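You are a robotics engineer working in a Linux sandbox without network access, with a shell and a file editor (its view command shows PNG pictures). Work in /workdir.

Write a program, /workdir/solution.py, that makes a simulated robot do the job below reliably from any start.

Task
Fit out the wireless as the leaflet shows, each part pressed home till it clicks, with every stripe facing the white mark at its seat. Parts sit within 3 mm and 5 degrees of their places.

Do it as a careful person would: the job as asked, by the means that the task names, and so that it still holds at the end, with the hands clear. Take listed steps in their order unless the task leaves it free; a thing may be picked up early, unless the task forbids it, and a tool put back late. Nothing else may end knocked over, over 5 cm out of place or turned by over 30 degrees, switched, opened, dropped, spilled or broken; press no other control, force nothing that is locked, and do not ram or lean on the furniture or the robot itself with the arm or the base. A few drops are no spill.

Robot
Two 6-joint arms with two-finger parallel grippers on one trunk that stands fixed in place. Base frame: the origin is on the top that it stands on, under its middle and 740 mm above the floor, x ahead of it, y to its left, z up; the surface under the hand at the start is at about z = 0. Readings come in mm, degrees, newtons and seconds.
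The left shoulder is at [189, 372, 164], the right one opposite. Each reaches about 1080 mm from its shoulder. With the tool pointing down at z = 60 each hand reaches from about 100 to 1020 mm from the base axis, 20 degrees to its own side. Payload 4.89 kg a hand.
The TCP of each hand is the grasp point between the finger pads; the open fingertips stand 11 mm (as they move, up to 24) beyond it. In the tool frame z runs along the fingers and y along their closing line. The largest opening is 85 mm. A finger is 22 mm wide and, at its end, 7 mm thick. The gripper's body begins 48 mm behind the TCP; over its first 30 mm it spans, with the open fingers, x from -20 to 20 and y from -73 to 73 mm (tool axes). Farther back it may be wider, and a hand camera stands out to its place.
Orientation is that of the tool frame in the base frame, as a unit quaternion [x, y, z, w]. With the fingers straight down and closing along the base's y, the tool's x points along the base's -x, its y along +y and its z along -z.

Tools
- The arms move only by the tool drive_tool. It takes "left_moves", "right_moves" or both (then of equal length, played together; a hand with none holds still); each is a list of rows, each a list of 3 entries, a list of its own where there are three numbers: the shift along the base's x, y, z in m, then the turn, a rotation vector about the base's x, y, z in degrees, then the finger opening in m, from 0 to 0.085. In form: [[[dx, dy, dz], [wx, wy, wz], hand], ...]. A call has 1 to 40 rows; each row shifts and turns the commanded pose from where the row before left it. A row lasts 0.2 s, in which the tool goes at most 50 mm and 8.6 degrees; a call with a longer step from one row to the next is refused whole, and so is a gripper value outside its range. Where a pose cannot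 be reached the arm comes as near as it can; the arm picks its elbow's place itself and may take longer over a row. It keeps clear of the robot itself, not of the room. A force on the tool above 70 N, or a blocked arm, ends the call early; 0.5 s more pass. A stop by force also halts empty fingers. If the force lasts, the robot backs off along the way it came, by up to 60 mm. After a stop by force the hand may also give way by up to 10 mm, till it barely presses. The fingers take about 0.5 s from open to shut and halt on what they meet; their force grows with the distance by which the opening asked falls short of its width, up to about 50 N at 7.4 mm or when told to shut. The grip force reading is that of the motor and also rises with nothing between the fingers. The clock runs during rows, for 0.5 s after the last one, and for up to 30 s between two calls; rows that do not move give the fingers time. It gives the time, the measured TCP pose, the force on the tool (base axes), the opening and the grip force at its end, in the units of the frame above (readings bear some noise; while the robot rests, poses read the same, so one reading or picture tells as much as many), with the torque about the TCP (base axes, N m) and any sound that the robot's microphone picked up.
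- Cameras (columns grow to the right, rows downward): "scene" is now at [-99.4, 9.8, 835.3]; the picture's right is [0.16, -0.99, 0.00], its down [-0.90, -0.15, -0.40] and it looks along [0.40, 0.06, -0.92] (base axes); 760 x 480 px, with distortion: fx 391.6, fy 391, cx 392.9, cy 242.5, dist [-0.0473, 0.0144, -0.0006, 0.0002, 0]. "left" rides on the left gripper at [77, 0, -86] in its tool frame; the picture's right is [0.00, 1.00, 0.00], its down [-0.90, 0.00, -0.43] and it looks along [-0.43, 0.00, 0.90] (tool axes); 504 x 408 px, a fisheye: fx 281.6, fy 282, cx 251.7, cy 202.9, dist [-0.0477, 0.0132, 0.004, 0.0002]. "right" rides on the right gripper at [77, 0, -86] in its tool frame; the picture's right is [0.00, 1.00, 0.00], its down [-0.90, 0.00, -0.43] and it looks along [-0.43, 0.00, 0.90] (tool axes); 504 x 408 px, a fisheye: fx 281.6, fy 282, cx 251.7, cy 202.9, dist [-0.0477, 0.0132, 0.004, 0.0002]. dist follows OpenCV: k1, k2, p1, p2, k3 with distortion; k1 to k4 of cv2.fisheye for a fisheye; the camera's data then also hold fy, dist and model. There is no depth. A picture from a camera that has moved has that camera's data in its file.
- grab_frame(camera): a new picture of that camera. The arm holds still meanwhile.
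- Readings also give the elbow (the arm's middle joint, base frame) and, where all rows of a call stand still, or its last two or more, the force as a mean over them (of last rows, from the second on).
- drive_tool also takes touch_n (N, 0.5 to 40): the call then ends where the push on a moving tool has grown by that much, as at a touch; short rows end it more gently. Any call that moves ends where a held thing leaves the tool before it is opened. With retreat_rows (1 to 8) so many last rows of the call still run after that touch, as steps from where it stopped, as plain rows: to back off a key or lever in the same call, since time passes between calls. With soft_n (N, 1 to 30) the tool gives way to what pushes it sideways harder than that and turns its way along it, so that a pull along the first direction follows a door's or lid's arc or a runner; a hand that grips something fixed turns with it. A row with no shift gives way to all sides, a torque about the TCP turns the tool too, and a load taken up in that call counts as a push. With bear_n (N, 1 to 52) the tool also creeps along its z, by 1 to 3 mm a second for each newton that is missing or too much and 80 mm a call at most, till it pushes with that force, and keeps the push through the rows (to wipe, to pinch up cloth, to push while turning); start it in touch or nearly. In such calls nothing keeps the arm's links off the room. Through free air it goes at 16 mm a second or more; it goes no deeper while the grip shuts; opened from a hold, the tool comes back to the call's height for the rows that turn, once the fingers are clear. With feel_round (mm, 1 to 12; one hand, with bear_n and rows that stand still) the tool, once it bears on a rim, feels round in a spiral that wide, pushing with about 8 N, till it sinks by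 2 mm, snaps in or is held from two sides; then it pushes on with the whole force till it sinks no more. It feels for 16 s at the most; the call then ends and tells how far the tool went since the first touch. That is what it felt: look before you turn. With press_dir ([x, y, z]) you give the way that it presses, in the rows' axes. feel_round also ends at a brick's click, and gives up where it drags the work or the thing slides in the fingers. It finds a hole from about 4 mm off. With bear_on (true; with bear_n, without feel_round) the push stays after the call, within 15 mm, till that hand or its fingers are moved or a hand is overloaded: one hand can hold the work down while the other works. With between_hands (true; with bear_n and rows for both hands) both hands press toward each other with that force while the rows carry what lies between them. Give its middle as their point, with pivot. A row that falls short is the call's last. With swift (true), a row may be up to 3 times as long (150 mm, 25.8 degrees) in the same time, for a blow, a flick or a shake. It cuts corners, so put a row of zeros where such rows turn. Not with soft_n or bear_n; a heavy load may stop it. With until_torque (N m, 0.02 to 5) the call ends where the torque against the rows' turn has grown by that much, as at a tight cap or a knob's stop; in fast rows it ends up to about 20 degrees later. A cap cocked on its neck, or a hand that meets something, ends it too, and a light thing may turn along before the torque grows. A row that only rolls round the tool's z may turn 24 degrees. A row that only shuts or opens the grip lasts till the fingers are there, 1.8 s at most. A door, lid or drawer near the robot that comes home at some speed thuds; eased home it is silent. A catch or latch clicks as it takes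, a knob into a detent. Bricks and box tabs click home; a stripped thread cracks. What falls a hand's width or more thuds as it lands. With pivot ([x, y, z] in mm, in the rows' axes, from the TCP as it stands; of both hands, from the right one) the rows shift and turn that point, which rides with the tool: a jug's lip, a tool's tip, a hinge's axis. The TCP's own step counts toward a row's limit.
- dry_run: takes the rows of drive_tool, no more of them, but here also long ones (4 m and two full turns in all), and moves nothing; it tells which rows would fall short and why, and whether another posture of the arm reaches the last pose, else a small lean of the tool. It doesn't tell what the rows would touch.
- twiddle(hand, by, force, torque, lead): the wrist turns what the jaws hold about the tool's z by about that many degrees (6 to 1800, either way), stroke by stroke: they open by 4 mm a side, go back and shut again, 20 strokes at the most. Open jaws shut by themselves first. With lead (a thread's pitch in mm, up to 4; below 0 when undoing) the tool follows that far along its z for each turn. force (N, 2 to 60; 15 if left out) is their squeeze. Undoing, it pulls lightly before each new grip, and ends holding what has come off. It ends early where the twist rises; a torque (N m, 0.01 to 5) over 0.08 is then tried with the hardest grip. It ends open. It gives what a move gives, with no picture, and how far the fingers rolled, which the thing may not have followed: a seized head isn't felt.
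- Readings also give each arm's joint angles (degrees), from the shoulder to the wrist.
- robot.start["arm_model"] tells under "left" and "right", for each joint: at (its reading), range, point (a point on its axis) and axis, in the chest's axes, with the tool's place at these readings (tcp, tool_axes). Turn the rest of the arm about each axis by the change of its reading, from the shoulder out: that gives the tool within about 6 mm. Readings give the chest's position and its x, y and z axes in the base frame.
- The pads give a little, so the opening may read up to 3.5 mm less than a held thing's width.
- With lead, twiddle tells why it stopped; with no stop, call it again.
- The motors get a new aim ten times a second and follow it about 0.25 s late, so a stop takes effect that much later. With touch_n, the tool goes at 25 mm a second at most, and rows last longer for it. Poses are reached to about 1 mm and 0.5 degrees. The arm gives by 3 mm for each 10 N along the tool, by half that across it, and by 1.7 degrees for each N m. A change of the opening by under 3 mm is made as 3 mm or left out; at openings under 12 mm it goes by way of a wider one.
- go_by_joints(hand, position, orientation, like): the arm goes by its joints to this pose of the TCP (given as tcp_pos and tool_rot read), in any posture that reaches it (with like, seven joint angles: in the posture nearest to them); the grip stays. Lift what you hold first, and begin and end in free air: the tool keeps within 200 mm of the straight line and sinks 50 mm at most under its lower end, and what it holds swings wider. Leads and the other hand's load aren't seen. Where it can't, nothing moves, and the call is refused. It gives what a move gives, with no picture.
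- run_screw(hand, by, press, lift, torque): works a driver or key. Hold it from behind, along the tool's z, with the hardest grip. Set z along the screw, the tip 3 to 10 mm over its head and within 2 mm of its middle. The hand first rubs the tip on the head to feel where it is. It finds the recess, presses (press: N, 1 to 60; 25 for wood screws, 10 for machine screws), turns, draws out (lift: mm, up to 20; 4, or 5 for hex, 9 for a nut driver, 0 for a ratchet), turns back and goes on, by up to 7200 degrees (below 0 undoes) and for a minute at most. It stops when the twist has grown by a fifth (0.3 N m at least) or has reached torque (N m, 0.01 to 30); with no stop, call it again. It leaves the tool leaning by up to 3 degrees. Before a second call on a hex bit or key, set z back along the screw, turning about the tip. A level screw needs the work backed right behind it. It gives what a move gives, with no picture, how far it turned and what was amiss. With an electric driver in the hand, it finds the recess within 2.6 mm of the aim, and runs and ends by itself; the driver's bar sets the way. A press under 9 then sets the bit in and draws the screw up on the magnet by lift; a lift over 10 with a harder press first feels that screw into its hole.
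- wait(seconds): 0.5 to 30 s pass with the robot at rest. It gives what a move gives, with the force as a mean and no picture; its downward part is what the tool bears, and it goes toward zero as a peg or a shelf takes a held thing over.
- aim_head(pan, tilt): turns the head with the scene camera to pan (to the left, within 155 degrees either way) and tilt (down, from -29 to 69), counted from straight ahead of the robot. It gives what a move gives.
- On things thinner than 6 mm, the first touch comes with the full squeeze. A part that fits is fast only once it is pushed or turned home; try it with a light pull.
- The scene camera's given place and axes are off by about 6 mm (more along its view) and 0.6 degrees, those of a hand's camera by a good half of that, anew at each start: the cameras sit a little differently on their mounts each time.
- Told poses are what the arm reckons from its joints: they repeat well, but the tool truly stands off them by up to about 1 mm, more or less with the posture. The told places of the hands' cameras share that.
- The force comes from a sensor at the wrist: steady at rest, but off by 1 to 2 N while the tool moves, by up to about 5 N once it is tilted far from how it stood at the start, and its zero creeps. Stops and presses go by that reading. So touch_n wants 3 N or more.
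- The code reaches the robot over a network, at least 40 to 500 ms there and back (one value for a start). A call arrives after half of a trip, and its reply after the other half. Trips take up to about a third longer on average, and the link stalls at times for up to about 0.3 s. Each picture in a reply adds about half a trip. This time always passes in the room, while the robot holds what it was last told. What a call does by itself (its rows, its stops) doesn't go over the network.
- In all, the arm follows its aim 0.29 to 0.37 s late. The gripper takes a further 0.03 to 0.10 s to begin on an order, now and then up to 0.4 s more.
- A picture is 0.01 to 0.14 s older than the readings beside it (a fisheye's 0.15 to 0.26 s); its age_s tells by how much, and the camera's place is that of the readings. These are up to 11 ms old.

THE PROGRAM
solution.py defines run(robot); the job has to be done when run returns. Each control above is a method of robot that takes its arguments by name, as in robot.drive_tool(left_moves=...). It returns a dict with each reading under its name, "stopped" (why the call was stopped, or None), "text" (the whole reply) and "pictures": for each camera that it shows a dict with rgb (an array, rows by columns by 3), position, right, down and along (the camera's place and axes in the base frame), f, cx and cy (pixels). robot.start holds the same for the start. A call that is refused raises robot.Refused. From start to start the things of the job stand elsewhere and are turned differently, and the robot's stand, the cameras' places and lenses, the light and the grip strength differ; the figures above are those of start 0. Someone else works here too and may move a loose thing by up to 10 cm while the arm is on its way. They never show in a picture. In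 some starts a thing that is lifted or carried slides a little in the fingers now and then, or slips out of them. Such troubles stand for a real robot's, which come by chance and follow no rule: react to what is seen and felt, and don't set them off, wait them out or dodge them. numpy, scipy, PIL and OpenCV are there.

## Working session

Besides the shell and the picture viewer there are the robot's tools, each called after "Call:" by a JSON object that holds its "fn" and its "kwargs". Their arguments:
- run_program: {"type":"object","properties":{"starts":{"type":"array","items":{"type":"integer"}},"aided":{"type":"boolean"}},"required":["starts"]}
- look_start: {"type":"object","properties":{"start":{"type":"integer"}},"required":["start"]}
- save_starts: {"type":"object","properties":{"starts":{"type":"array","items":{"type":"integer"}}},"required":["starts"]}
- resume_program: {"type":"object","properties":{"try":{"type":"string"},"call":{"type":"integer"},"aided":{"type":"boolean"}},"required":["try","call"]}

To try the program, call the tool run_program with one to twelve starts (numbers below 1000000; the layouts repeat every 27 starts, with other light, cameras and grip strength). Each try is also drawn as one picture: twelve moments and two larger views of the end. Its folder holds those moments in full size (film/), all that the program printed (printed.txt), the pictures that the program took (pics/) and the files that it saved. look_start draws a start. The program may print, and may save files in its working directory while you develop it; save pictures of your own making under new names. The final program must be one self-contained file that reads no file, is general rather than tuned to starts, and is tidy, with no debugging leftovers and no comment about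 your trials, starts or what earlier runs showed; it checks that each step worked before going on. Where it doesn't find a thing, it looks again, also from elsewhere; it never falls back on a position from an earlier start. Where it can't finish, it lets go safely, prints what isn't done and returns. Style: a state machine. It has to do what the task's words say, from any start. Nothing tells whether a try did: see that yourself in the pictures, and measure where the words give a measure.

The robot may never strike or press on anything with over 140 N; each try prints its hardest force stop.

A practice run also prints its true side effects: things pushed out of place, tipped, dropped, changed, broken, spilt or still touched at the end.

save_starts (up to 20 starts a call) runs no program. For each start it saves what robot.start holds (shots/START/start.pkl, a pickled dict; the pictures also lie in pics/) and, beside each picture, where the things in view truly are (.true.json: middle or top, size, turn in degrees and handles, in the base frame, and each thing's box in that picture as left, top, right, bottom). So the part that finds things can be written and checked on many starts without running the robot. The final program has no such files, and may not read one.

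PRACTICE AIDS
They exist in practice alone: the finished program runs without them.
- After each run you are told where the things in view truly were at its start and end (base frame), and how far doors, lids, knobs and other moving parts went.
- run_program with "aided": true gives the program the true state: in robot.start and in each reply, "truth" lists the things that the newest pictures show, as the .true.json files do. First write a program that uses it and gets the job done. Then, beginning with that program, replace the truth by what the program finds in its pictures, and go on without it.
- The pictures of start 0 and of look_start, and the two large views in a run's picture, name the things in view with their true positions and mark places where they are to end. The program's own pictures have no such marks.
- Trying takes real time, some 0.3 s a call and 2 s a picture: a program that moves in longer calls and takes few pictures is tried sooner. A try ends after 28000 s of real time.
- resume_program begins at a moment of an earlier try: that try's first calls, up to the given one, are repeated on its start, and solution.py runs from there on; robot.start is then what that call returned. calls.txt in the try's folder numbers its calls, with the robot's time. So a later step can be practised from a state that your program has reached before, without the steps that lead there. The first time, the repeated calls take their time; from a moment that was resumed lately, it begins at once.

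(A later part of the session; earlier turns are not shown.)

```bash
cd /workdir && cat src/g_case.py src/h_parts.py
```

```text
# ---------------------------------------------------------------- the case, and the cameras' true seats

PLATE, SOCKET_TOP = 50.0, 65.0
SOCKETS = [(x, 52.0) for x in (-120.0, -60.0, 0.0, 60.0, 120.0)] + [(-120.0, -40.0), (120.0, -40.0)]
SHAFTS = [(0.0, -40.0), (-60.0, -45.0), (60.0, -45.0)]
PRINTS = ([(x, 20.0, 10, 7) for x, _ in SOCKETS[:5]]  # middle and half size of the labels on the plate
          + [(-120.0, -79.0, 19, 6), (120.0, -79.0, 21, 6), (-60.0, -69.0, 20, 6), (60.0, -69.0, 18, 6),
             (0.0, -72.0, 7, 7), (0.0, -15.0, 22, 8)])
GRAIN = 0.5
CASE_PATTERN = [(patch((-145, 145), (-80, 80), 20), "black grey brown", 0.4),
                (border(170, 105), "wood rack cream", 0.4), (border(152, 87), "wood rack cream", -0.4),
                (np.concatenate([ring(9, 4, socket) for socket in SOCKETS]), "brown", 0.2)]


@dataclass
class Landmark:
    centre: np.ndarray
    image: np.ndarray

    def points(self, reach=0.0):
        half_y, half_x = (np.array(self.image.shape) - 1) / 2 * GRAIN + reach
        return self.centre + grid(np.arange(-half_x, half_x + 0.1, GRAIN), np.arange(-half_y, half_y + 0.1, GRAIN))

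    def in_sight(self, view, case, solids):
        points = transform(case, self.points()[::6, ::6].reshape(-1, 3))
        steep = angle_between(view.eye - points.mean(0), Z) < 52
        return steep and view.shows(points).all() and not any(solid.hides(view.eye, points).any() for solid in solids)

    def spot(self, view, case, reach):
        """The pixel at which the view shows this mark, or None."""
        around = lookup(view.grey, view.project(transform(case, self.points(reach))))
        fit = cv2.matchTemplate(around, self.image, cv2.TM_CCOEFF_NORMED)
        row, col = np.unravel_index(fit.argmax(), fit.shape)
        if fit.max() < 0.65 or not (0 < row < len(fit) - 1 and 0 < col < len(fit) - 1):
            return None
        offset = np.array([col + summit(fit[row, col - 1:col + 2]), row + summit(fit[row - 1:row + 2, col]), 0])
        return view.project(transform(case, self.centre + offset * GRAIN - [reach, reach, 0]))


def summit(three):
    """Where the parabola through three values has its top, counted from the middle one."""
    return (three[0] - three[2]) / (2 * (three[0] - 2 * three[1] + three[2]) - 1e-9)


def socket_landmark(x, y):
    """A socket from above: the middle hole, the eight pin holes and the white mark."""
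    mark = Landmark(np.array([x, y, SOCKET_TOP]), np.zeros((57, 49), np.float32))
    p = (mark.points() - mark.centre)[..., :2]
    holes = np.linalg.norm(p[:, :, None] - heading(22.5 + 45 * np.arange(8))[:, :2] * 9.3, axis=3).min(2)
    mark.image[np.linalg.norm(p, axis=2) < 4.6] = -0.7
    mark.image[holes < 1.4] = -0.8
    mark.image[(np.abs(p[..., 0]) < 2.3) & (p[..., 1] < -11.0)] = 1.0
    mark.image = cv2.GaussianBlur(mark.image, (0, 0), 1.3)
    return mark


def learn_prints(views, case, solids):
    """The labels on the plate as these views show them, to find the case by once its sockets are filled."""
    marks = []
    for x, y, half_x, half_y in PRINTS:
        mark = Landmark(np.array([x, y, PLATE]), np.zeros((int(2 * half_y / GRAIN) + 1, int(2 * half_x / GRAIN) + 1)))
        points = transform(case, mark.points())
        images = [lookup(view.grey, view.project(points)) for view in views if mark.in_sight(view, case, solids)]
        if images:
            mark.image = np.median(images, 0)
            marks.append(mark)
    return marks


def fit_case(views, case, marks, solids, reach, calibrate=False):
    """The case's pose from landmarks within reach of where they are expected; None unless enough of them agree.

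    With calibrate, the seats of the views' cameras are corrected too.
    """
    cameras = list({view.camera for view in views}) if calibrate else []
    slack = np.array([100, 100, 100 if reach > 10 else 0.3] + [10, 10, 10, 1, 1, 1] * len(cameras))
    sought = [(view, mark) for view in views for mark in marks if mark.in_sight(view, case, solids)]
    least = max(3, 0.5 * len(sought)) if reach > 10 else 2
    x, start = np.zeros(len(slack)), case

    def placed(x):
        for camera, seat in zip(cameras, x[3:].reshape(-1, 6)):
            camera.correction = shift(seat[:3]) @ turn(seat[3:])
        return start @ upright([x[0], x[1], 0], x[2])

    def errors(x):
        pose = placed(x)
        return np.array([view.project(transform(pose, point)) - pixel for view, point, pixel in found])

    for window in (reach, 3):
        found = [(view, mark.centre, mark.spot(view, case, window)) for view, mark in sought]
        found = [each for each in found if each[2] is not None]
        if len(found) < least:
            return None
        x = least_squares(lambda x: np.append(errors(x), x / slack), x, loss="soft_l1", f_scale=0.5).x
        case = placed(x)
    fit_case.info = (len(sought), np.round(np.sort(np.linalg.norm(errors(x), axis=1)), 1)[-8:])  # DEV
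    return case if np.sum(np.linalg.norm(errors(x), axis=1) < 1.8) >= max(least, 0.6 * len(found)) else None


# ---------------------------------------------------------------- the parts

BASE_RADIUS, BASE_LOW, BASE_HIGH = 15.0, 14.0, 34.0
BASE = [(0, 4), (3, 4), (3, 10.5), (BASE_LOW, 10.5), (BASE_LOW, BASE_RADIUS), (BASE_HIGH, BASE_RADIUS)]
BASE_RIMS = [(BASE_LOW, BASE_RADIUS, -1), (BASE_HIGH, BASE_RADIUS, 0)]


@dataclass(eq=False)
class Kind:
    """A kind of part. Its frame stands at its foot, with z to its top and the stripe toward -y."""
    name: str
    colour: str
    outline: list  # height and radius, from the foot up
    rims: list  # height, radius and the way that the face beside it looks (0 for a change of colour)
    hold: float  # height of the TCP when it is held from above
    lean: float = 90.0  # of its axis above the level, as it rests on the bench
    striped: bool = True
    bore: float = 0.0  # radius of the opening in its foot

    def __post_init__(self):
        self.heights, self.radii = np.array(self.outline, float).T
        self.length, self.radius = self.heights[-1], self.radii.max()
        self.plugs, self.lies = self.outline[:len(BASE)] == BASE, self.lean < 45
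        self.crown = self.heights[self.radii > 4.5][-1]  # where its body ends, below any cap

    def radius_at(self, height):
        return np.interp(height, self.heights + 1e-6 * np.arange(len(self.heights)), self.radii, 0, 0)

    def width_at(self, low, high):
        """Its greatest width between two heights."""
        return 2 * self.radius_at(np.linspace(low, high, 16)).max()

    def resting(self, x, y, yaw):
        """Its pose on the bench, with its middle over x, y and its top (or its x) toward yaw."""
        if not self.lies:
            return upright([x, y, 0], yaw)
        lean = np.radians(self.lean)
        axis = heading(yaw) * np.cos(lean) + Z * np.sin(lean)
        rise = np.max(self.radii * np.cos(lean) - (self.heights - self.length / 2) * np.sin(lean))
        return frame([x, y, rise], axis, Z) @ shift(-Z * self.length / 2)

    def middle(self, pose):
        return transform(pose, Z * self.length / 2)

    def end_for_end(self, pose):
        return pose @ shift(Z * self.length) @ turn(X * 180)

    @cached_property
    def slabs(self):
        """Cylinders (low, high, radius) that hold it."""
        cuts = [0.0]
        for height in np.arange(1.0, self.length):
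            if np.ptp(self.radius_at(np.arange(cuts[-1] + 0.5, height + 1))) > 3 and height - cuts[-1] > 3:
                cuts.append(height)
        cuts.append(self.length)
        return [(low, high, self.width_at(low + 0.5, high - 0.5) / 2) for low, high in zip(cuts, cuts[1:])]

    def solids(self, pose):
        return [cylinder(pose, *slab) for slab in self.slabs]

    def balls(self, pose):
        """Balls that fill it."""
        heights = np.linspace(min(12, self.length / 2), max(self.length - 12, self.length / 2), 6)
        radii = [self.width_at(height - 8, height + 8) / 2 + 1 for height in heights]
        return np.column_stack([transform(pose, heights[:, None] * Z), radii])

    def cover(self, low, high, inset=2.5):
        """Points within its side view between two heights, counted from its middle."""
        points = patch((low + inset, high - inset), (-24, 24), 3)
        return points[np.abs(points[:, 1]) < self.radius_at(points[:, 0]) - inset] - [self.length / 2, 0]

    def flanks(self, low, high, beyond=5.0):
        heights = np.arange(low, high, 4)
        radii = self.radius_at(heights) + beyond
        return np.concatenate([np.stack([heights, side * radii], 1) for side in (-1, 1)]) - [self.length / 2, 0]

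    @cached_property
    def pattern(self):
        """How it looks on a map."""
        if not self.lies:
            inside = np.concatenate([ring(share * self.radius, 12) for share in (0.3, 0.5, 0.8)])
            around = np.concatenate([ring(self.radius + 5), ring(self.radius + 12)])
            mark = patch((0, 0), (-4, -13), 1.5) if self.striped else inside
            return [(inside, self.colour, 0.8 if self.striped else 0.5), (mark, DARK + " gold grey", 0.5),
                    (around, self.colour, -0.8)]
        low, half = BASE_HIGH if self.plugs else 0.0, self.length / 2
        around = np.concatenate([self.flanks(low + 2, self.crown), patch((self.crown + 5 - half,) * 2, (-10, 10))])
        if not self.plugs:
            around = np.concatenate([around, patch((-5 - half,) * 2, (-16, 16))])
            return [(self.cover(0, self.crown), self.colour, 1.0), (around, self.colour + " black", -0.6)]
        return [(self.cover(low, self.crown), self.colour, 0.6), (around, self.colour, -0.4),
                (self.cover(BASE_LOW, BASE_HIGH), "black", 0.4), (self.flanks(BASE_LOW, BASE_HIGH), "black", -0.15)]

    def edges(self, eye):
        """Points on the edges that an eye (in its frame) sees, and the way along the edge at each."""
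        away, side = np.hypot(eye[0], eye[1]), bearing(eye)
        heights = np.arange(BASE_LOW + 2 if self.plugs else 2, self.crown - 1, 2.5)
        radii = self.radius_at(heights)
        slopes = self.radius_at(heights + 0.5) - self.radius_at(heights - 0.5)
        cosines = (radii + slopes * (eye[2] - heights)) / away
        keep = (np.abs(cosines) < 0.9) & (np.abs(slopes) < 1.2)
        points, ways = [], []
        for sign in (-1, 1) if self.lies else ():
            out = heading(side + sign * np.degrees(np.arccos(cosines[keep])))
            points.append(out * radii[keep, None] + Z * heights[keep, None])
            ways.append(out * slopes[keep, None] + Z)
        for height, radius, facing in self.rims:
            out = heading(side + np.arange(0, 360, 10))
            near = (out @ eye - radius) / away
            seen = (near > 0) != (facing * (eye[2] - height) > 0)
            out = out[seen & ((np.abs(near) > 0.35) | (not self.lies))]
            points.append(out * radius + Z * height)
            ways.append(np.cross(Z, out))
        if self.bore and eye[2] < -0.2 * away:
            out = heading(np.arange(0, 360, 10.0))
            points.append(out * self.bore)
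            ways.append(np.cross(Z, out))
        return np.concatenate(points), np.concatenate(ways)


def valve(name, colour, bulb, cap, hold, lean):
    top = bulb[-1][0]
    return Kind(name, colour, BASE + bulb + [(top, 3.3), (top + 7, 3.3)] * cap, BASE_RIMS, hold, lean)


def coil(name, colour):
    return Kind(name, colour, BASE + [(34, 14.2), (62, 14.2), (66, 13.5)], BASE_RIMS + [(66, 13.5, 1)], 67, -3)


RED = valve("red valve", "red", [(34, 14.7), (74, 14.7), (79, 13.2), (82, 10.3), (84, 5)], True, 80, -1)
GOLD = valve("gold valve", "gold", [(34, 14.7), (82, 14.7), (87, 13.2), (90, 10.3), (92, 5)], True, 88, -1)
GREY = valve("grey valve", PALE, [(34, 14.6), (66, 18.2), (73, 18.3), (78, 16.8), (84, 12.3), (87, 11.7),
                                  (96, 11.5), (98, 9), (99, 5)], True, 83, 3)
BLUE = valve("blue valve", "blue", [(34, 14.3), (66, 17.7), (76, 18.1), (80, 17), (86, 12), (89, 11.3),
                                    (99, 11.2), (102, 7)], False, 84, 3)
CLEAR = valve("clear valve", PALE, [(34, 14.3), (72, 19.3), (85, 19.6), (89, 18), (95, 13), (98, 12),
                                    (109, 11.8), (112, 7)], False, 92, 5)
GREEN, ORANGE = coil("green coil", "green"), coil("orange coil", "orange")
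CAN = Kind("can", PALE, [(0, 22), (73, 22), (75, 21)], [(0, 22, -1), (0, 22, 0), (74.5, 21.5, 1), (74.5, 21.5, 0)],
           75, 0, striped=False, bore=20.0)
DIAL = Kind("dial", "cream", [(0, 24), (3, 24), (3, 14.6), (21, 14.6)], [(0, 24, -1), (3, 24, 1), (21, 14.6, 1)], 29)
KNOB = Kind("knob", "brown", [(0, 13), (18, 13)], [(0, 13, -1), (18, 13, 1)], 28, striped=False)

RESTING_SLACK = {True: (1.2, 6, 6, 8, 2), False: (5, 5, 0.2, 0.2, 0.2)}  # for lying and for standing parts


def fit_outline(kind, sightings, guess, slack, reach=3.0):
    """Fits the part's edges to views, each given with the pose of the frame that the part is fixed in.

    The slack is how far the guess may be off along its axes and about its x and y. Returns the pose in that
    frame and the share of the edge points that found an edge.
    """
    pivot = shift(Z * kind.length / 2)
    pose, moved, share = guess, np.zeros(5), 0.0
    offsets = np.linspace(-3, 3, 25)
    for blur in reach * np.geomspace(1, 0.01, 16):
        rows, targets, weights, hits = [], [], [], []
        for view, holder in sightings:
            place = holder @ pose
            points, ways = kind.edges(transform(inverse(place), view.eye))
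            world = transform(place, points)
            pixels = view.project(world)
            distance = np.linalg.norm(world - view.eye, axis=1)
            clear = view.camera.sees(pixels, 6) & (lookup(view.blocked, pixels, cv2.INTER_NEAREST) > distance + 20)
            if clear.sum() < 8:
                continue
            points, ways, world, pixels = points[clear], ways[clear], world[clear], pixels[clear]
            normals = unit(view.project(transform(place, points + 0.1 * ways)) - pixels)[:, ::-1] * [1, -1]
            pulls = np.stack([np.sum((view.project(world + axis) - pixels) * normals, 1) for axis in place[:3, :3].T], 1)
            twists = np.cross(points - pivot[:3, 3], pulls)[:, :2] * np.pi / 180
            spread = max(1.1, blur * view.camera.focal[0] / distance.mean())
            along = pixels[:, None] + normals[:, None] * (offsets * spread)[:, None]
            step = lookup(view.colours, along + 0.75 * normals[:, None]) - lookup(view.colours, along - 0.75 * normals[:, None])
            strength = np.sum(step ** 2, 2)
            votes = (strength / (1 + strength / 2500)) ** 1.5 * np.exp(-offsets ** 2 / 2) + 1e-3
            rows.append(np.concatenate([pulls, twists], 1))
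            targets.append(votes @ offsets * spread / votes.sum(1) * 1.4)
            middle = strength[:, 9:16].max(1)
            weights.append(middle / (middle + 120) / spread ** 2)
            hits.append((middle > 60) & (middle > 0.7 * strength[:, 4:21].max(1)))
        if not rows:
            return guess, 0.0
        rows, targets, weights = np.concatenate(rows), np.concatenate(targets), np.concatenate(weights)
        prior = 4 / np.square(slack)
        change = np.linalg.solve(rows.T * weights @ rows + np.diag(prior), rows.T * weights @ targets - prior * moved)
        moved += change
        pose = pose @ pivot @ shift(change[:3]) @ turn([*change[3:], 0]) @ inverse(pivot)
        share = np.concatenate(hits).mean()
    return pose, share


def fit_resting(kind, views, guess):
    """The pose of a part on the bench, from a guess that may be some way off along its axis."""
    sightings = [(view, np.eye(4)) for view in views]
    fits = [fit_outline(kind, sightings, guess @ shift(Z * along), RESTING_SLACK[kind.lies])
            for along in ((0, -6, 6) if kind.lies else (0,))]
    return max(fits, key=lambda fit: fit[1])


def mouth_darkness(view, pose):
    """How much darker than the wood a can's foot end looks."""
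    disc = np.column_stack([np.concatenate([ring(8, 8), ring(14, 12)]), np.zeros(20)])
    return -np.median(lookup(view.tones, view.project(transform(pose, disc)))[:, 0])


def shows_anode(view, pose):
    """Whether a pale valve is darker along its middle than at its flanks, as only the clear one is."""
    middle = transform(pose, np.arange(56, 78, 2.0)[:, None] * Z)
    side = unit(np.cross(view.eye - pose[:3, 3], pose[:3, 2]))
    core, flanks = (np.median(lookup(view.tones, view.project(middle + np.multiply.outer(offsets, side)[:, None]))[..., 0])
                    for offsets in ([-2, 0, 2], [-13, -10, 10, 13]))
    return core - flanks < -0.07


def shade_round(view, pose, angles):
    """The brightness of a base at these angles round its axis."""
    points = heading(angles) * (BASE_RADIUS + 0.4) + np.arange(17.0, 31.5, 1.5)[:, None, None] * Z
    return np.median(lookup(view.grey, view.project(transform(pose, points))), 0)


def stripe_in(shades):
    """The index at which a stripe stands out most from shades taken a degree apart, and by how much it does."""
    core, flank = np.convolve(shades, np.ones(11) / 11, "same"), np.convolve(shades, np.ones(5) / 5, "same")
    contrast = core[15:-15] - np.maximum(flank[2:-28], flank[28:-2])
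    best = 15 + contrast.argmax()
    near = np.arange(best - 13, best + 14)
    weights = np.clip(shades[near] - core[best] + 0.7 * contrast.max(), 0, 0.5 * abs(contrast.max())) + 1e-9
    return near @ weights / weights.sum(), contrast.max()


def dial_turned(view, pose):
    """The dial's pose, turned so that its -y lies along the black stripe; and how plainly that shows."""
    stripe = np.array([[0, -r, 21.3] for r in np.arange(1.5, 13.0)] + [[0, -r, 4.0] for r in np.arange(17, 23.0)])

    def contrast(yaws, offsets, inside, outside):
        across = np.add.outer(offsets, [-outside, -inside, inside, outside])
        local = stripe + across[..., None, None] * X
        points = transform(pose, np.einsum("aij,bcdj->abcdi", spins(yaws)[:, :3, :3], local))
        a, b, c, d = np.moveaxis(lookup(view.grey, view.project(points)), 2, 0)
        return np.sqrt(np.maximum(a - b, 0) * np.maximum(d - c, 0)).mean(2).max(1)

    yaws = np.arange(0, 360, 4.0)
    plain = contrast(yaws, np.array([-1.0, 0, 1]), 0.8, 3.2)
    yaws = yaws[plain.argmax()] + np.arange(-14, 14.1, 0.5)
    fine = contrast(yaws, np.arange(-2, 2.1, 0.1), 1.1, 2.1)
    best = np.average(yaws, weights=np.maximum(fine - 0.9 * fine.max(), 1e-9))
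    return pose @ turn(Z * best), plain.max()
```

```bash
cd /workdir && cat src/i_bench.py src/j_grips.py
```

```text
# ---------------------------------------------------------------- the bench

WHOLE_BENCH = (-45, 790, -900, 900)
WORLD = np.eye(4)


def rack(count):
    """A rack with so many holes; its frame stands at one of the middle ones."""
    holes = (np.arange(count) - 1) * 60.0
    inside, rims, spare = (np.concatenate([ring(radius, 6, (x, 0)) for x in xs]) for radius, xs in
                           ((6, holes), (15, holes), (4, [holes[0] - 60, holes[-1] + 60])))
    top = border(count * 30 - 8, 20) + [holes.mean(), 0]
    return Fixture([(inside, DARK, 1.0), (rims, DARK, -0.8), (spare, DARK, -0.2), (top, "rack", 0.2), (top, WOODEN, 0.1)],
                   22.0, np.arange(0, 180, 4.0), lambda pose: [box(pose, [holes.mean(), 0, 11], [count * 60 - 5, 50, 22])])


def leaflet_solids(pose):
    board = pose @ shift([0, -96, 0]) @ turn(X * -27)
    return [box(board, [0, 48, 150], [424, 100, 300]), box(pose, [0, 0, 0], [424, 196, 12])]


@dataclass(eq=False)
class Fixture:
    """A thing on the bench that is to be left alone."""
    pattern: list
    height: float  # at which it is mapped
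    yaws: np.ndarray
    solids: callable


LEAFLET = Fixture([(patch((-200, 200), (-90, -50), 13), PALE + " black", 0.3),
                   (patch((-205, 205), (-93, -93), 10), PALE, 0.5), (patch((-205, 205), (-108, -102), 6), PALE, -0.5),
                   (np.concatenate([patch((x, x), (-92, -72)) for x in (-204, 204)]), PALE, 0.3),
                   (np.concatenate([patch((x, x), (-92, -72)) for x in (-222, 222)]), WOODEN, 0.3)],
                  2.0, np.arange(-130, -49, 4.0), leaflet_solids)
COFFER = Fixture([(patch((-62, 62), (-37, 37), 12), "red brown", 1.0), (border(80, 55), "red", -0.6)],
                 55.0, np.arange(0, 180, 10.0), lambda pose: [box(pose, [0, 0, 35], [160, 110, 70])])
RACKS = [rack(4), rack(3)]


def case_solids(pose):
    return ([box(pose, [0, 0, PLATE / 2], [318, 188, PLATE])]
            + [cylinder(pose @ shift([x, y, 0]), PLATE, SOCKET_TOP, 19) for x, y in SOCKETS]
            + [cylinder(pose @ shift([x, y, 0]), PLATE, 66, 5) for x, y in SHAFTS])


@dataclass(eq=False)
class Part:
    kind: Kind
    pose: np.ndarray = None  # where it was last seen to rest; None while it is held or lost
    score: float = 0.0  # how plainly it was seen there
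    seat: np.ndarray = None  # its pose in the case's frame, once it is seated
    mouth_known: bool = False  # whether the foot of a can's pose is surely its open end

    @property
    def middle(self):
        return self.kind.middle(self.pose)

    def distance(self, point):
        return 150.0 if self.pose is None else np.linalg.norm(self.middle - point)

    def seen_at(self, pose, score):
        self.mouth_known &= self.distance(self.kind.middle(pose)) < 25
        turned = self.mouth_known and pose[:3, 2] @ self.pose[:3, 2] < 0
        self.pose, self.score = self.kind.end_for_end(pose) if turned else pose, score


class Bench:
    """What is known of the bench and the things on it."""

    def __init__(self):
        self.right, self.left, self.back = -540.0, 540.0, 680.0
        self.unexplored = [box(WORLD, [670, 0, 135], [400, 3000, 270]), box(WORLD, [0, 0, 0], [3000, 3000, 140])]
        self.case, self.fixtures, self.parts, self.beyond = None, {}, [], []

    def make_room_for(self, balls):
        """Widens the room so that it holds these balls, which are known to stand free."""
        low, high = bounds(balls)
        self.right, self.left = min(self.right, low[1] - 16), max(self.left, high[1] + 16)
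        self.back = max(self.back, high[0] + 16)

    def tall_things(self):
        """The boxes that may hide a part."""
        case = [] if self.case is None else case_solids(self.case)[:1]
        return case + [thing.solids(pose)[0] for thing, pose in self.fixtures.items() if thing not in RACKS]

    def things(self, but=()):
        solids = [] if self.case is None else case_solids(self.case)
        for thing, pose in self.fixtures.items():
            solids += thing.solids(pose)
        for part in self.parts:
            pose = part.pose if part.seat is None else self.case @ part.seat
            if pose is not None and part not in but:
                solids += part.kind.solids(pose)
        return solids

    def walls(self):
        size = [4000, 4000, 4000]
        return [box(WORLD, centre, size) for centre in ([0, 0, -2000], [0, self.right - 2000, 0],
                                                        [0, self.left + 2000, 0], [self.back + 2000, 0, 0])]

    def solids(self, but=()):
        return self.walls() + self.unexplored + self.things(but)

    def find_edges(self, chart):
        """Widens the room to the sides as far as the chart shows the wooden top."""
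        front = (chart.cells[0, :, 0] > 150) & (chart.cells[0, :, 0] < 520)
        seen = chart.seen[:, front].sum(1)
        wooden = chart.layer("wood rack")[:, front].sum(1) / np.maximum(seen, 1)
        gain = np.cumsum(np.where(seen > 10, wooden - 0.45, -0.2))
        ys = chart.cells[:, 0, 1]
        right, left = ys[np.argmin(np.where(ys < 0, gain, np.inf))], ys[np.argmax(np.where(ys > 0, gain, -np.inf))]
        self.right, self.left = min(self.right, right + 10), max(self.left, left - 10)
        self.beyond = [box(WORLD, [0, y, 0], [4000, 2000, 1000]) for y in (right - 985, left + 985)]

    def find_fixtures(self, views, things):
        self.fixtures = {}
        for thing in things:
            chart = Map(views, thing.height, WHOLE_BENCH, 4, self.tall_things())
            if thing is LEAFLET:
                self.find_edges(chart)
            else:
                chart.erase(self.things() + self.beyond, 1.0)
            score, (x, y, yaw) = chart.best(thing.pattern, 8 if thing in RACKS else 12, thing.yaws)
            if score > 0.5:
                self.fixtures[thing] = upright([x, y, 0], yaw)

    def find_parts(self, views, area, wanted, blank=()):
        """Sets the poses of those of the wanted parts that the views show, the plainest first, and returns them."""
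        chart = Map(views, 18.0, area, 2.5, self.tall_things())
        chart.erase(self.things(but=wanted) + column("left") + column("right") + MAST + self.beyond + list(blank))
        wanted, found = list(wanted), []

        def look_for(kind):
            hints = [part.pose for part in wanted if part.kind is kind and part.pose is not None]
            return search(kind, chart, views, hints)

        best = {kind: look_for(kind) for kind in {part.kind for part in wanted}}
        while wanted:
            kind = max(best, key=lambda kind: best[kind][0] * (1.0 if kind.lies else 0.6))
            score, pose = best.pop(kind)
            part = min((part for part in wanted if part.kind is kind), key=lambda part: part.distance(kind.middle(pose)))
            wanted.remove(part)
            if score > (0.7 if part.distance(kind.middle(pose)) < 25 or part.pose is None else 0.95):
                part.seen_at(pose, score)
                found.append(part)
                chart.erase([cylinder(pose, 0, kind.length, kind.radius)], 3.0)
            for other in {part.kind for part in wanted}:
                if other is kind or np.linalg.norm(other.middle(best[other][1]) - kind.middle(pose)) < 75:
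                    best[other] = look_for(other)
        return found

    def loose_parts(self):
        return [part for part in self.parts if part.seat is None]

    def find_parts_near(self, view, point, reach=150.0, blank=()):
        wanted = [part for part in self.loose_parts() if part.distance(point) <= reach]
        area = (point[0] - reach, point[0] + reach, point[1] - reach, point[1] + reach)
        return self.find_parts([view], area, wanted, blank)


def search(kind, chart, views, hints):
    """The best score for this kind of part, by its colours and its outline, and the pose that has it.

    The hints are poses at which such a part was seen before.
    """
    def judge(guess, trust, colour_score=None):
        near = best_views(views, transform(guess, [0 * Z, Z * kind.length]), 2)
        pose, share = fit_resting(kind, near, guess)
        if colour_score is None:
            place = [*kind.middle(pose)[:2], bearing(pose[:3, 2 if kind.lies else 0])]
            colour_score = chart.scores(kind.pattern, np.array([place]))[0]
        score = colour_score + trust * share * (colour_score > 0.15)
        if kind in (GREY, CLEAR) and shows_anode(near[0], pose) != (kind is CLEAR):
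            score -= 0.5
        if kind is DIAL:
            pose, contrast = dial_turned(near[0], pose)
            score += min(contrast, 0.4) - 0.15
        return score, pose

    score, place = chart.best(kind.pattern, 7, np.arange(0, 360, 12.0) if kind.lies or kind.striped else np.array([0, 15.0]))
    plainest = judge(kind.resting(*place), 0.5, score) if score > 0.3 else (score, kind.resting(*place))
    return max([plainest] + [judge(hint, 0.8) for hint in hints], key=lambda each: each[0])


def best_views(views, points, count):
    """The views that show the points best: from near by and from above."""
    def flaw(view):
        sight = view.eye - points.mean(0)
        return np.linalg.norm(sight) + 4 * angle_between(sight, Z) + 1000 * np.mean(~view.shows(points))

    return sorted(views, key=flaw)[:count]


# ---------------------------------------------------------------- choosing grips and places

APPROACH = 70.0  # the straight way along the fingers to a grip
RELEASE = 8.0  # how much the fingers open to let a seated part go


@dataclass
class Grip:
    """A way to hold a part: the tool's pose in the part's frame, and the hand's opening on the way there."""
    tool: np.ndarray
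    width: float
    opening: float
    cost: float = 0.0


def cross_grip(kind, height, side, flip=False, pitch=0.0, depth=10.0):
    """The fingers come from this side of the part and reach past its axis by depth."""
    width = kind.width_at(height - 10, height + 10)
    tool = frame(Z * height, -heading(side), Z if flip else -Z) @ turn(Y * pitch) @ shift(Z * (depth - fingertip(width)))
    return Grip(tool, width, width + 22, 4 * flip + 0.25 * abs(pitch) + 1.6 * (10 - depth))


def top_grip(kind, roll, pitch=0.0):
    """The fingers come from the part's top; a pitch turns the hand about the middle of what they hold."""
    width = kind.width_at(kind.hold - 22, kind.hold + 12)
    tool = frame(Z * (kind.hold - 16), -Z, heading(roll)) @ turn(Y * pitch) @ shift(-Z * (16 + 0.15 * abs(pitch)))
    return Grip(tool, width, width + 20, 0.8 * abs(pitch))


def foot_height(kind):
    """Where a part is best held crosswise."""
    return 23.0 if kind.plugs else 17.0


@lru_cache(2)
def pick_grips(kind, top_free):
    """The grips for a part that rests on the bench; with top_free, those that leave its top to the other hand."""
    if kind.lies:
        best, grips = foot_height(kind), []
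        for height in np.arange(best - 6, kind.hold - 36, 6.0) if top_free else np.arange(6, kind.length - 4, 8.0):
            for side, *rest in itertools.product((0, -12, 12, -24, 24), (False, True), (0, -15, 15, -30, 30, -45, 45), (10, 5)):
                grips.append(cross_grip(kind, height, side, *rest))
                grips[-1].cost += 0.4 * abs(side) + 0.6 * abs(height - best) * top_free
    else:
        grips = [top_grip(kind, roll, pitch) for roll in range(0, 360, 10) for pitch in (0, -12, 12, -24, 24, -36, 36)]
    spares = [(22, 0, 0), (12, 0, 4), (12, -3, 6), (12, 3, 6), (6, 0, 10)]  # opening beyond the width, offset, cost
    return [Grip(grip.tool @ shift(Y * aside), grip.width, grip.width + spare, grip.cost + cost)
            for grip in grips for spare, aside, cost in spares]


def plan_pick(arms, bench, part, grips, useful=None, least_gap=2.0):
    """The arm and the grip that take a resting part best, or None; useful(arm, grip) may rule some out."""
    tools = part.pose @ np.array([grip.tool for grip in grips])
    solids = bench.solids(but=[part])
    floor, others, own = solids[:1], solids[1:], part.kind.solids(part.pose)
    options = [(arm, arm.reach(tools, APPROACH)) for arm in arms]
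    costs = np.concatenate([arm.travel_cost(q) / 100 + [grip.cost for grip in grips] for arm, q in options])
    order = np.argsort(costs)[:np.isfinite(costs).sum()]
    best_cost, best = np.inf, None
    for first in range(0, len(order), 200):
        batch = order[first:first + 200]
        if costs[batch[0]] > best_cost:
            break
        chosen = batch % len(grips)
        opened, shut = (np.array([hand_balls(getattr(grips[i], name)) for i in chosen]) for name in ("opening", "width"))
        for balls in (opened, shut):
            balls[..., :3] = balls[..., :3] @ tools[chosen, :3, :3].transpose(0, 2, 1) + tools[chosen, None, :3, 3]
        gap = np.minimum(solid_gap(opened, others, 12.0), solid_gap(opened, own, 12.0) + 4)
        good = (gap > least_gap) & (solid_gap(shut, floor) > 1.5)
        total = np.where(good, costs[batch] + 0.5 * np.maximum(9 - gap, 0) ** 2, np.inf)
        for k in np.argsort(total):
            if total[k] >= best_cost:
                break
            (arm, _), grip = options[batch[k] // len(grips)], grips[chosen[k]]
            way = arm.reach(tools[chosen[k]] @ np.array([shift(-Z * back) for back in (0, 12, 30, APPROACH)]))
            if arm.fits(way, solids, min(least_gap, 1.0), hand_balls(grip.opening)).all() and (not useful or useful(arm, grip)):
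                best_cost, best = total[k], (arm, grip)
    return best


def seat_costs(arm, bench, tools, width, hover):
    """The cost of each of the tool poses over a seat; infinite where the arm can't come down to it from the hover."""
    solids, hand = bench.solids(), hand_balls(width + RELEASE)
    q = [arm.reach(shift(Z * height) @ tools) for height in (0, hover / 3, hover)]
    good = np.abs(q[0] - q[2]).max(1) < 60
    for postures in q:
        good[good] = ~np.isnan(postures[good, 0])
        if good.any():
            good[good] = arm.fits(postures[good], solids, 2.0, hand)
    costs = np.full(len(tools), np.inf)
    if good.any():
        gap = solid_gap(place_balls(tools[good], hand), solids, 15.0)
        costs[good] = arm.travel_cost(q[2][good]) + 60 * (15 - gap)
    return costs


def meeting_poses(bench, upper):
    """Poses in mid-air for a part whose top leans toward the upper arm, and what speaks against each."""
    places = np.array(list(itertools.product((230, 310, 390), range(-300, 301, 100), (120, 180, 250))), float)
    places = places[solid_gap(np.insert(places, 3, 0, 1)[:, None], bench.solids(), 99.0) > 65]
    axes = np.concatenate([-leaning(lean, upper.side * np.array([50, 70, 90, 115, 140])) for lean in (30, 45, 60)])
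    turns = (np.array([frame(0 * Z, axis) for axis in axes])[:, None] @ spins(range(0, 360, 20))).reshape(-1, 4, 4)
    poses = np.tile(turns, (len(places), 1, 1))
    poses[:, :3, 3] = np.repeat(places, len(turns), 0)
    over_case = case_solids(bench.case)[0].distance(poses[:, :3, 3] * [1, 1, 0]) < 50
    return poses, 2 * poses[:, 2, 3] + 500 * over_case + 5 * np.abs(angle_between(poses[:, :3, 2], Z) - 45)


def plan_pass(giver, bench, held, grips, upper):
    """Ways to pass a part on: its pose in mid-air and the taker's grip, the best first."""
    taker, solids = giver.other, bench.solids()
    giving = place_balls(inverse(held), np.concatenate([hand_balls(giver.width), hand_balls(giver.width + 22)]))
    backs = np.array([shift(-Z * back) for back in (0, 20, 45)])
    gaps = np.array([ball_gap(place_balls(grip.tool @ backs, hand_balls(grip.opening)), giving).min() for grip in grips])
    grips = [(grip, 30 * grip.cost + 60 * max(12 - gap, 0)) for grip, gap in zip(grips, gaps) if gap > 3]
    if not grips:
        return
    poses, costs = meeting_poses(bench, upper)
    tools = poses @ inverse(held)
    q = giver.reach(tools, APPROACH)
    keep = ~np.isnan(q[:, 0]) & (tools[:, 2, 2] < -0.4)
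    poses, q, costs = poses[keep], q[keep], costs[keep] + giver.travel_cost(q[keep])
    taking = np.concatenate([taker.reach(poses @ grip.tool, APPROACH) for grip, _ in grips])
    total = np.concatenate([np.where((poses @ grip.tool)[:, 2, 2] < -0.4, costs + cost, np.inf) for grip, cost in grips])
    total += taker.travel_cost(taking)
    hand = hand_balls(grips[0][0].opening)

    def test(batch):
        gives, takes = q[batch % len(q)], taking[batch]
        good = giver.fits(gives, solids, TRANSIT_GAP) & taker.fits(takes, solids, TRANSIT_GAP, hand)
        if good.any():
            a, b = giver.balls(gives[good]), taker.balls(takes[good], hand)
            backed = [arm.reach(tool_poses(arm.hand, at[good]) @ shift(-Z * APPROACH)) for arm, at in ((giver, gives), (taker, takes))]
            good[good] = ((ball_gap(a[:, :ALL_LINKS], b) > 30) & (ball_gap(a, b[:, :ALL_LINKS]) > 30)
                          & giver.fits(backed[0], solids, 15) & taker.fits(backed[1], solids, 15, hand))
        return good

    for i in in_order(total, test, 4000):
        yield poses[i % len(q)], grips[i // len(q)][0]


def plan_resting(arm, bench, kind, held):
    """Poses on free wood where the arm can lay a part down and both arms reach it, the best first."""
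    places = grid(np.arange(200, 481, 35), np.arange(-450, 451, 35), 20).reshape(-1, 3)
    solids = bench.solids()
    room = solid_gap(np.insert(places, 3, 0, 1)[:, None], solids[1:] + column("left") + column("right"), 110.0)
    places = places[np.argsort(0.05 * np.abs(places[:, 1]) - room)[:12]]
    poses = np.array([kind.resting(x, y, yaw) for x, y, _ in places for yaw in range(0, 360, 30)])
    turns = spins(range(0, 360, 6) if kind.lies else [0])
    poses = poses @ turns[np.argmin((poses[0] @ turns @ inverse(held))[:, 2, 2])]
    tools = poses @ inverse(held)
    q, hand = arm.reach(tools, APPROACH), hand_balls(arm.width + 16)
    gaps = solid_gap(place_balls(tools, np.concatenate([hand, arm.load])), solids[1:], 50.0)
    for i in in_order(arm.travel_cost(q) - 40 * gaps, lambda batch: arm.fits(q[batch], solids, 1.0, hand) & (gaps[batch] > 10)):
        yield poses[i]
```

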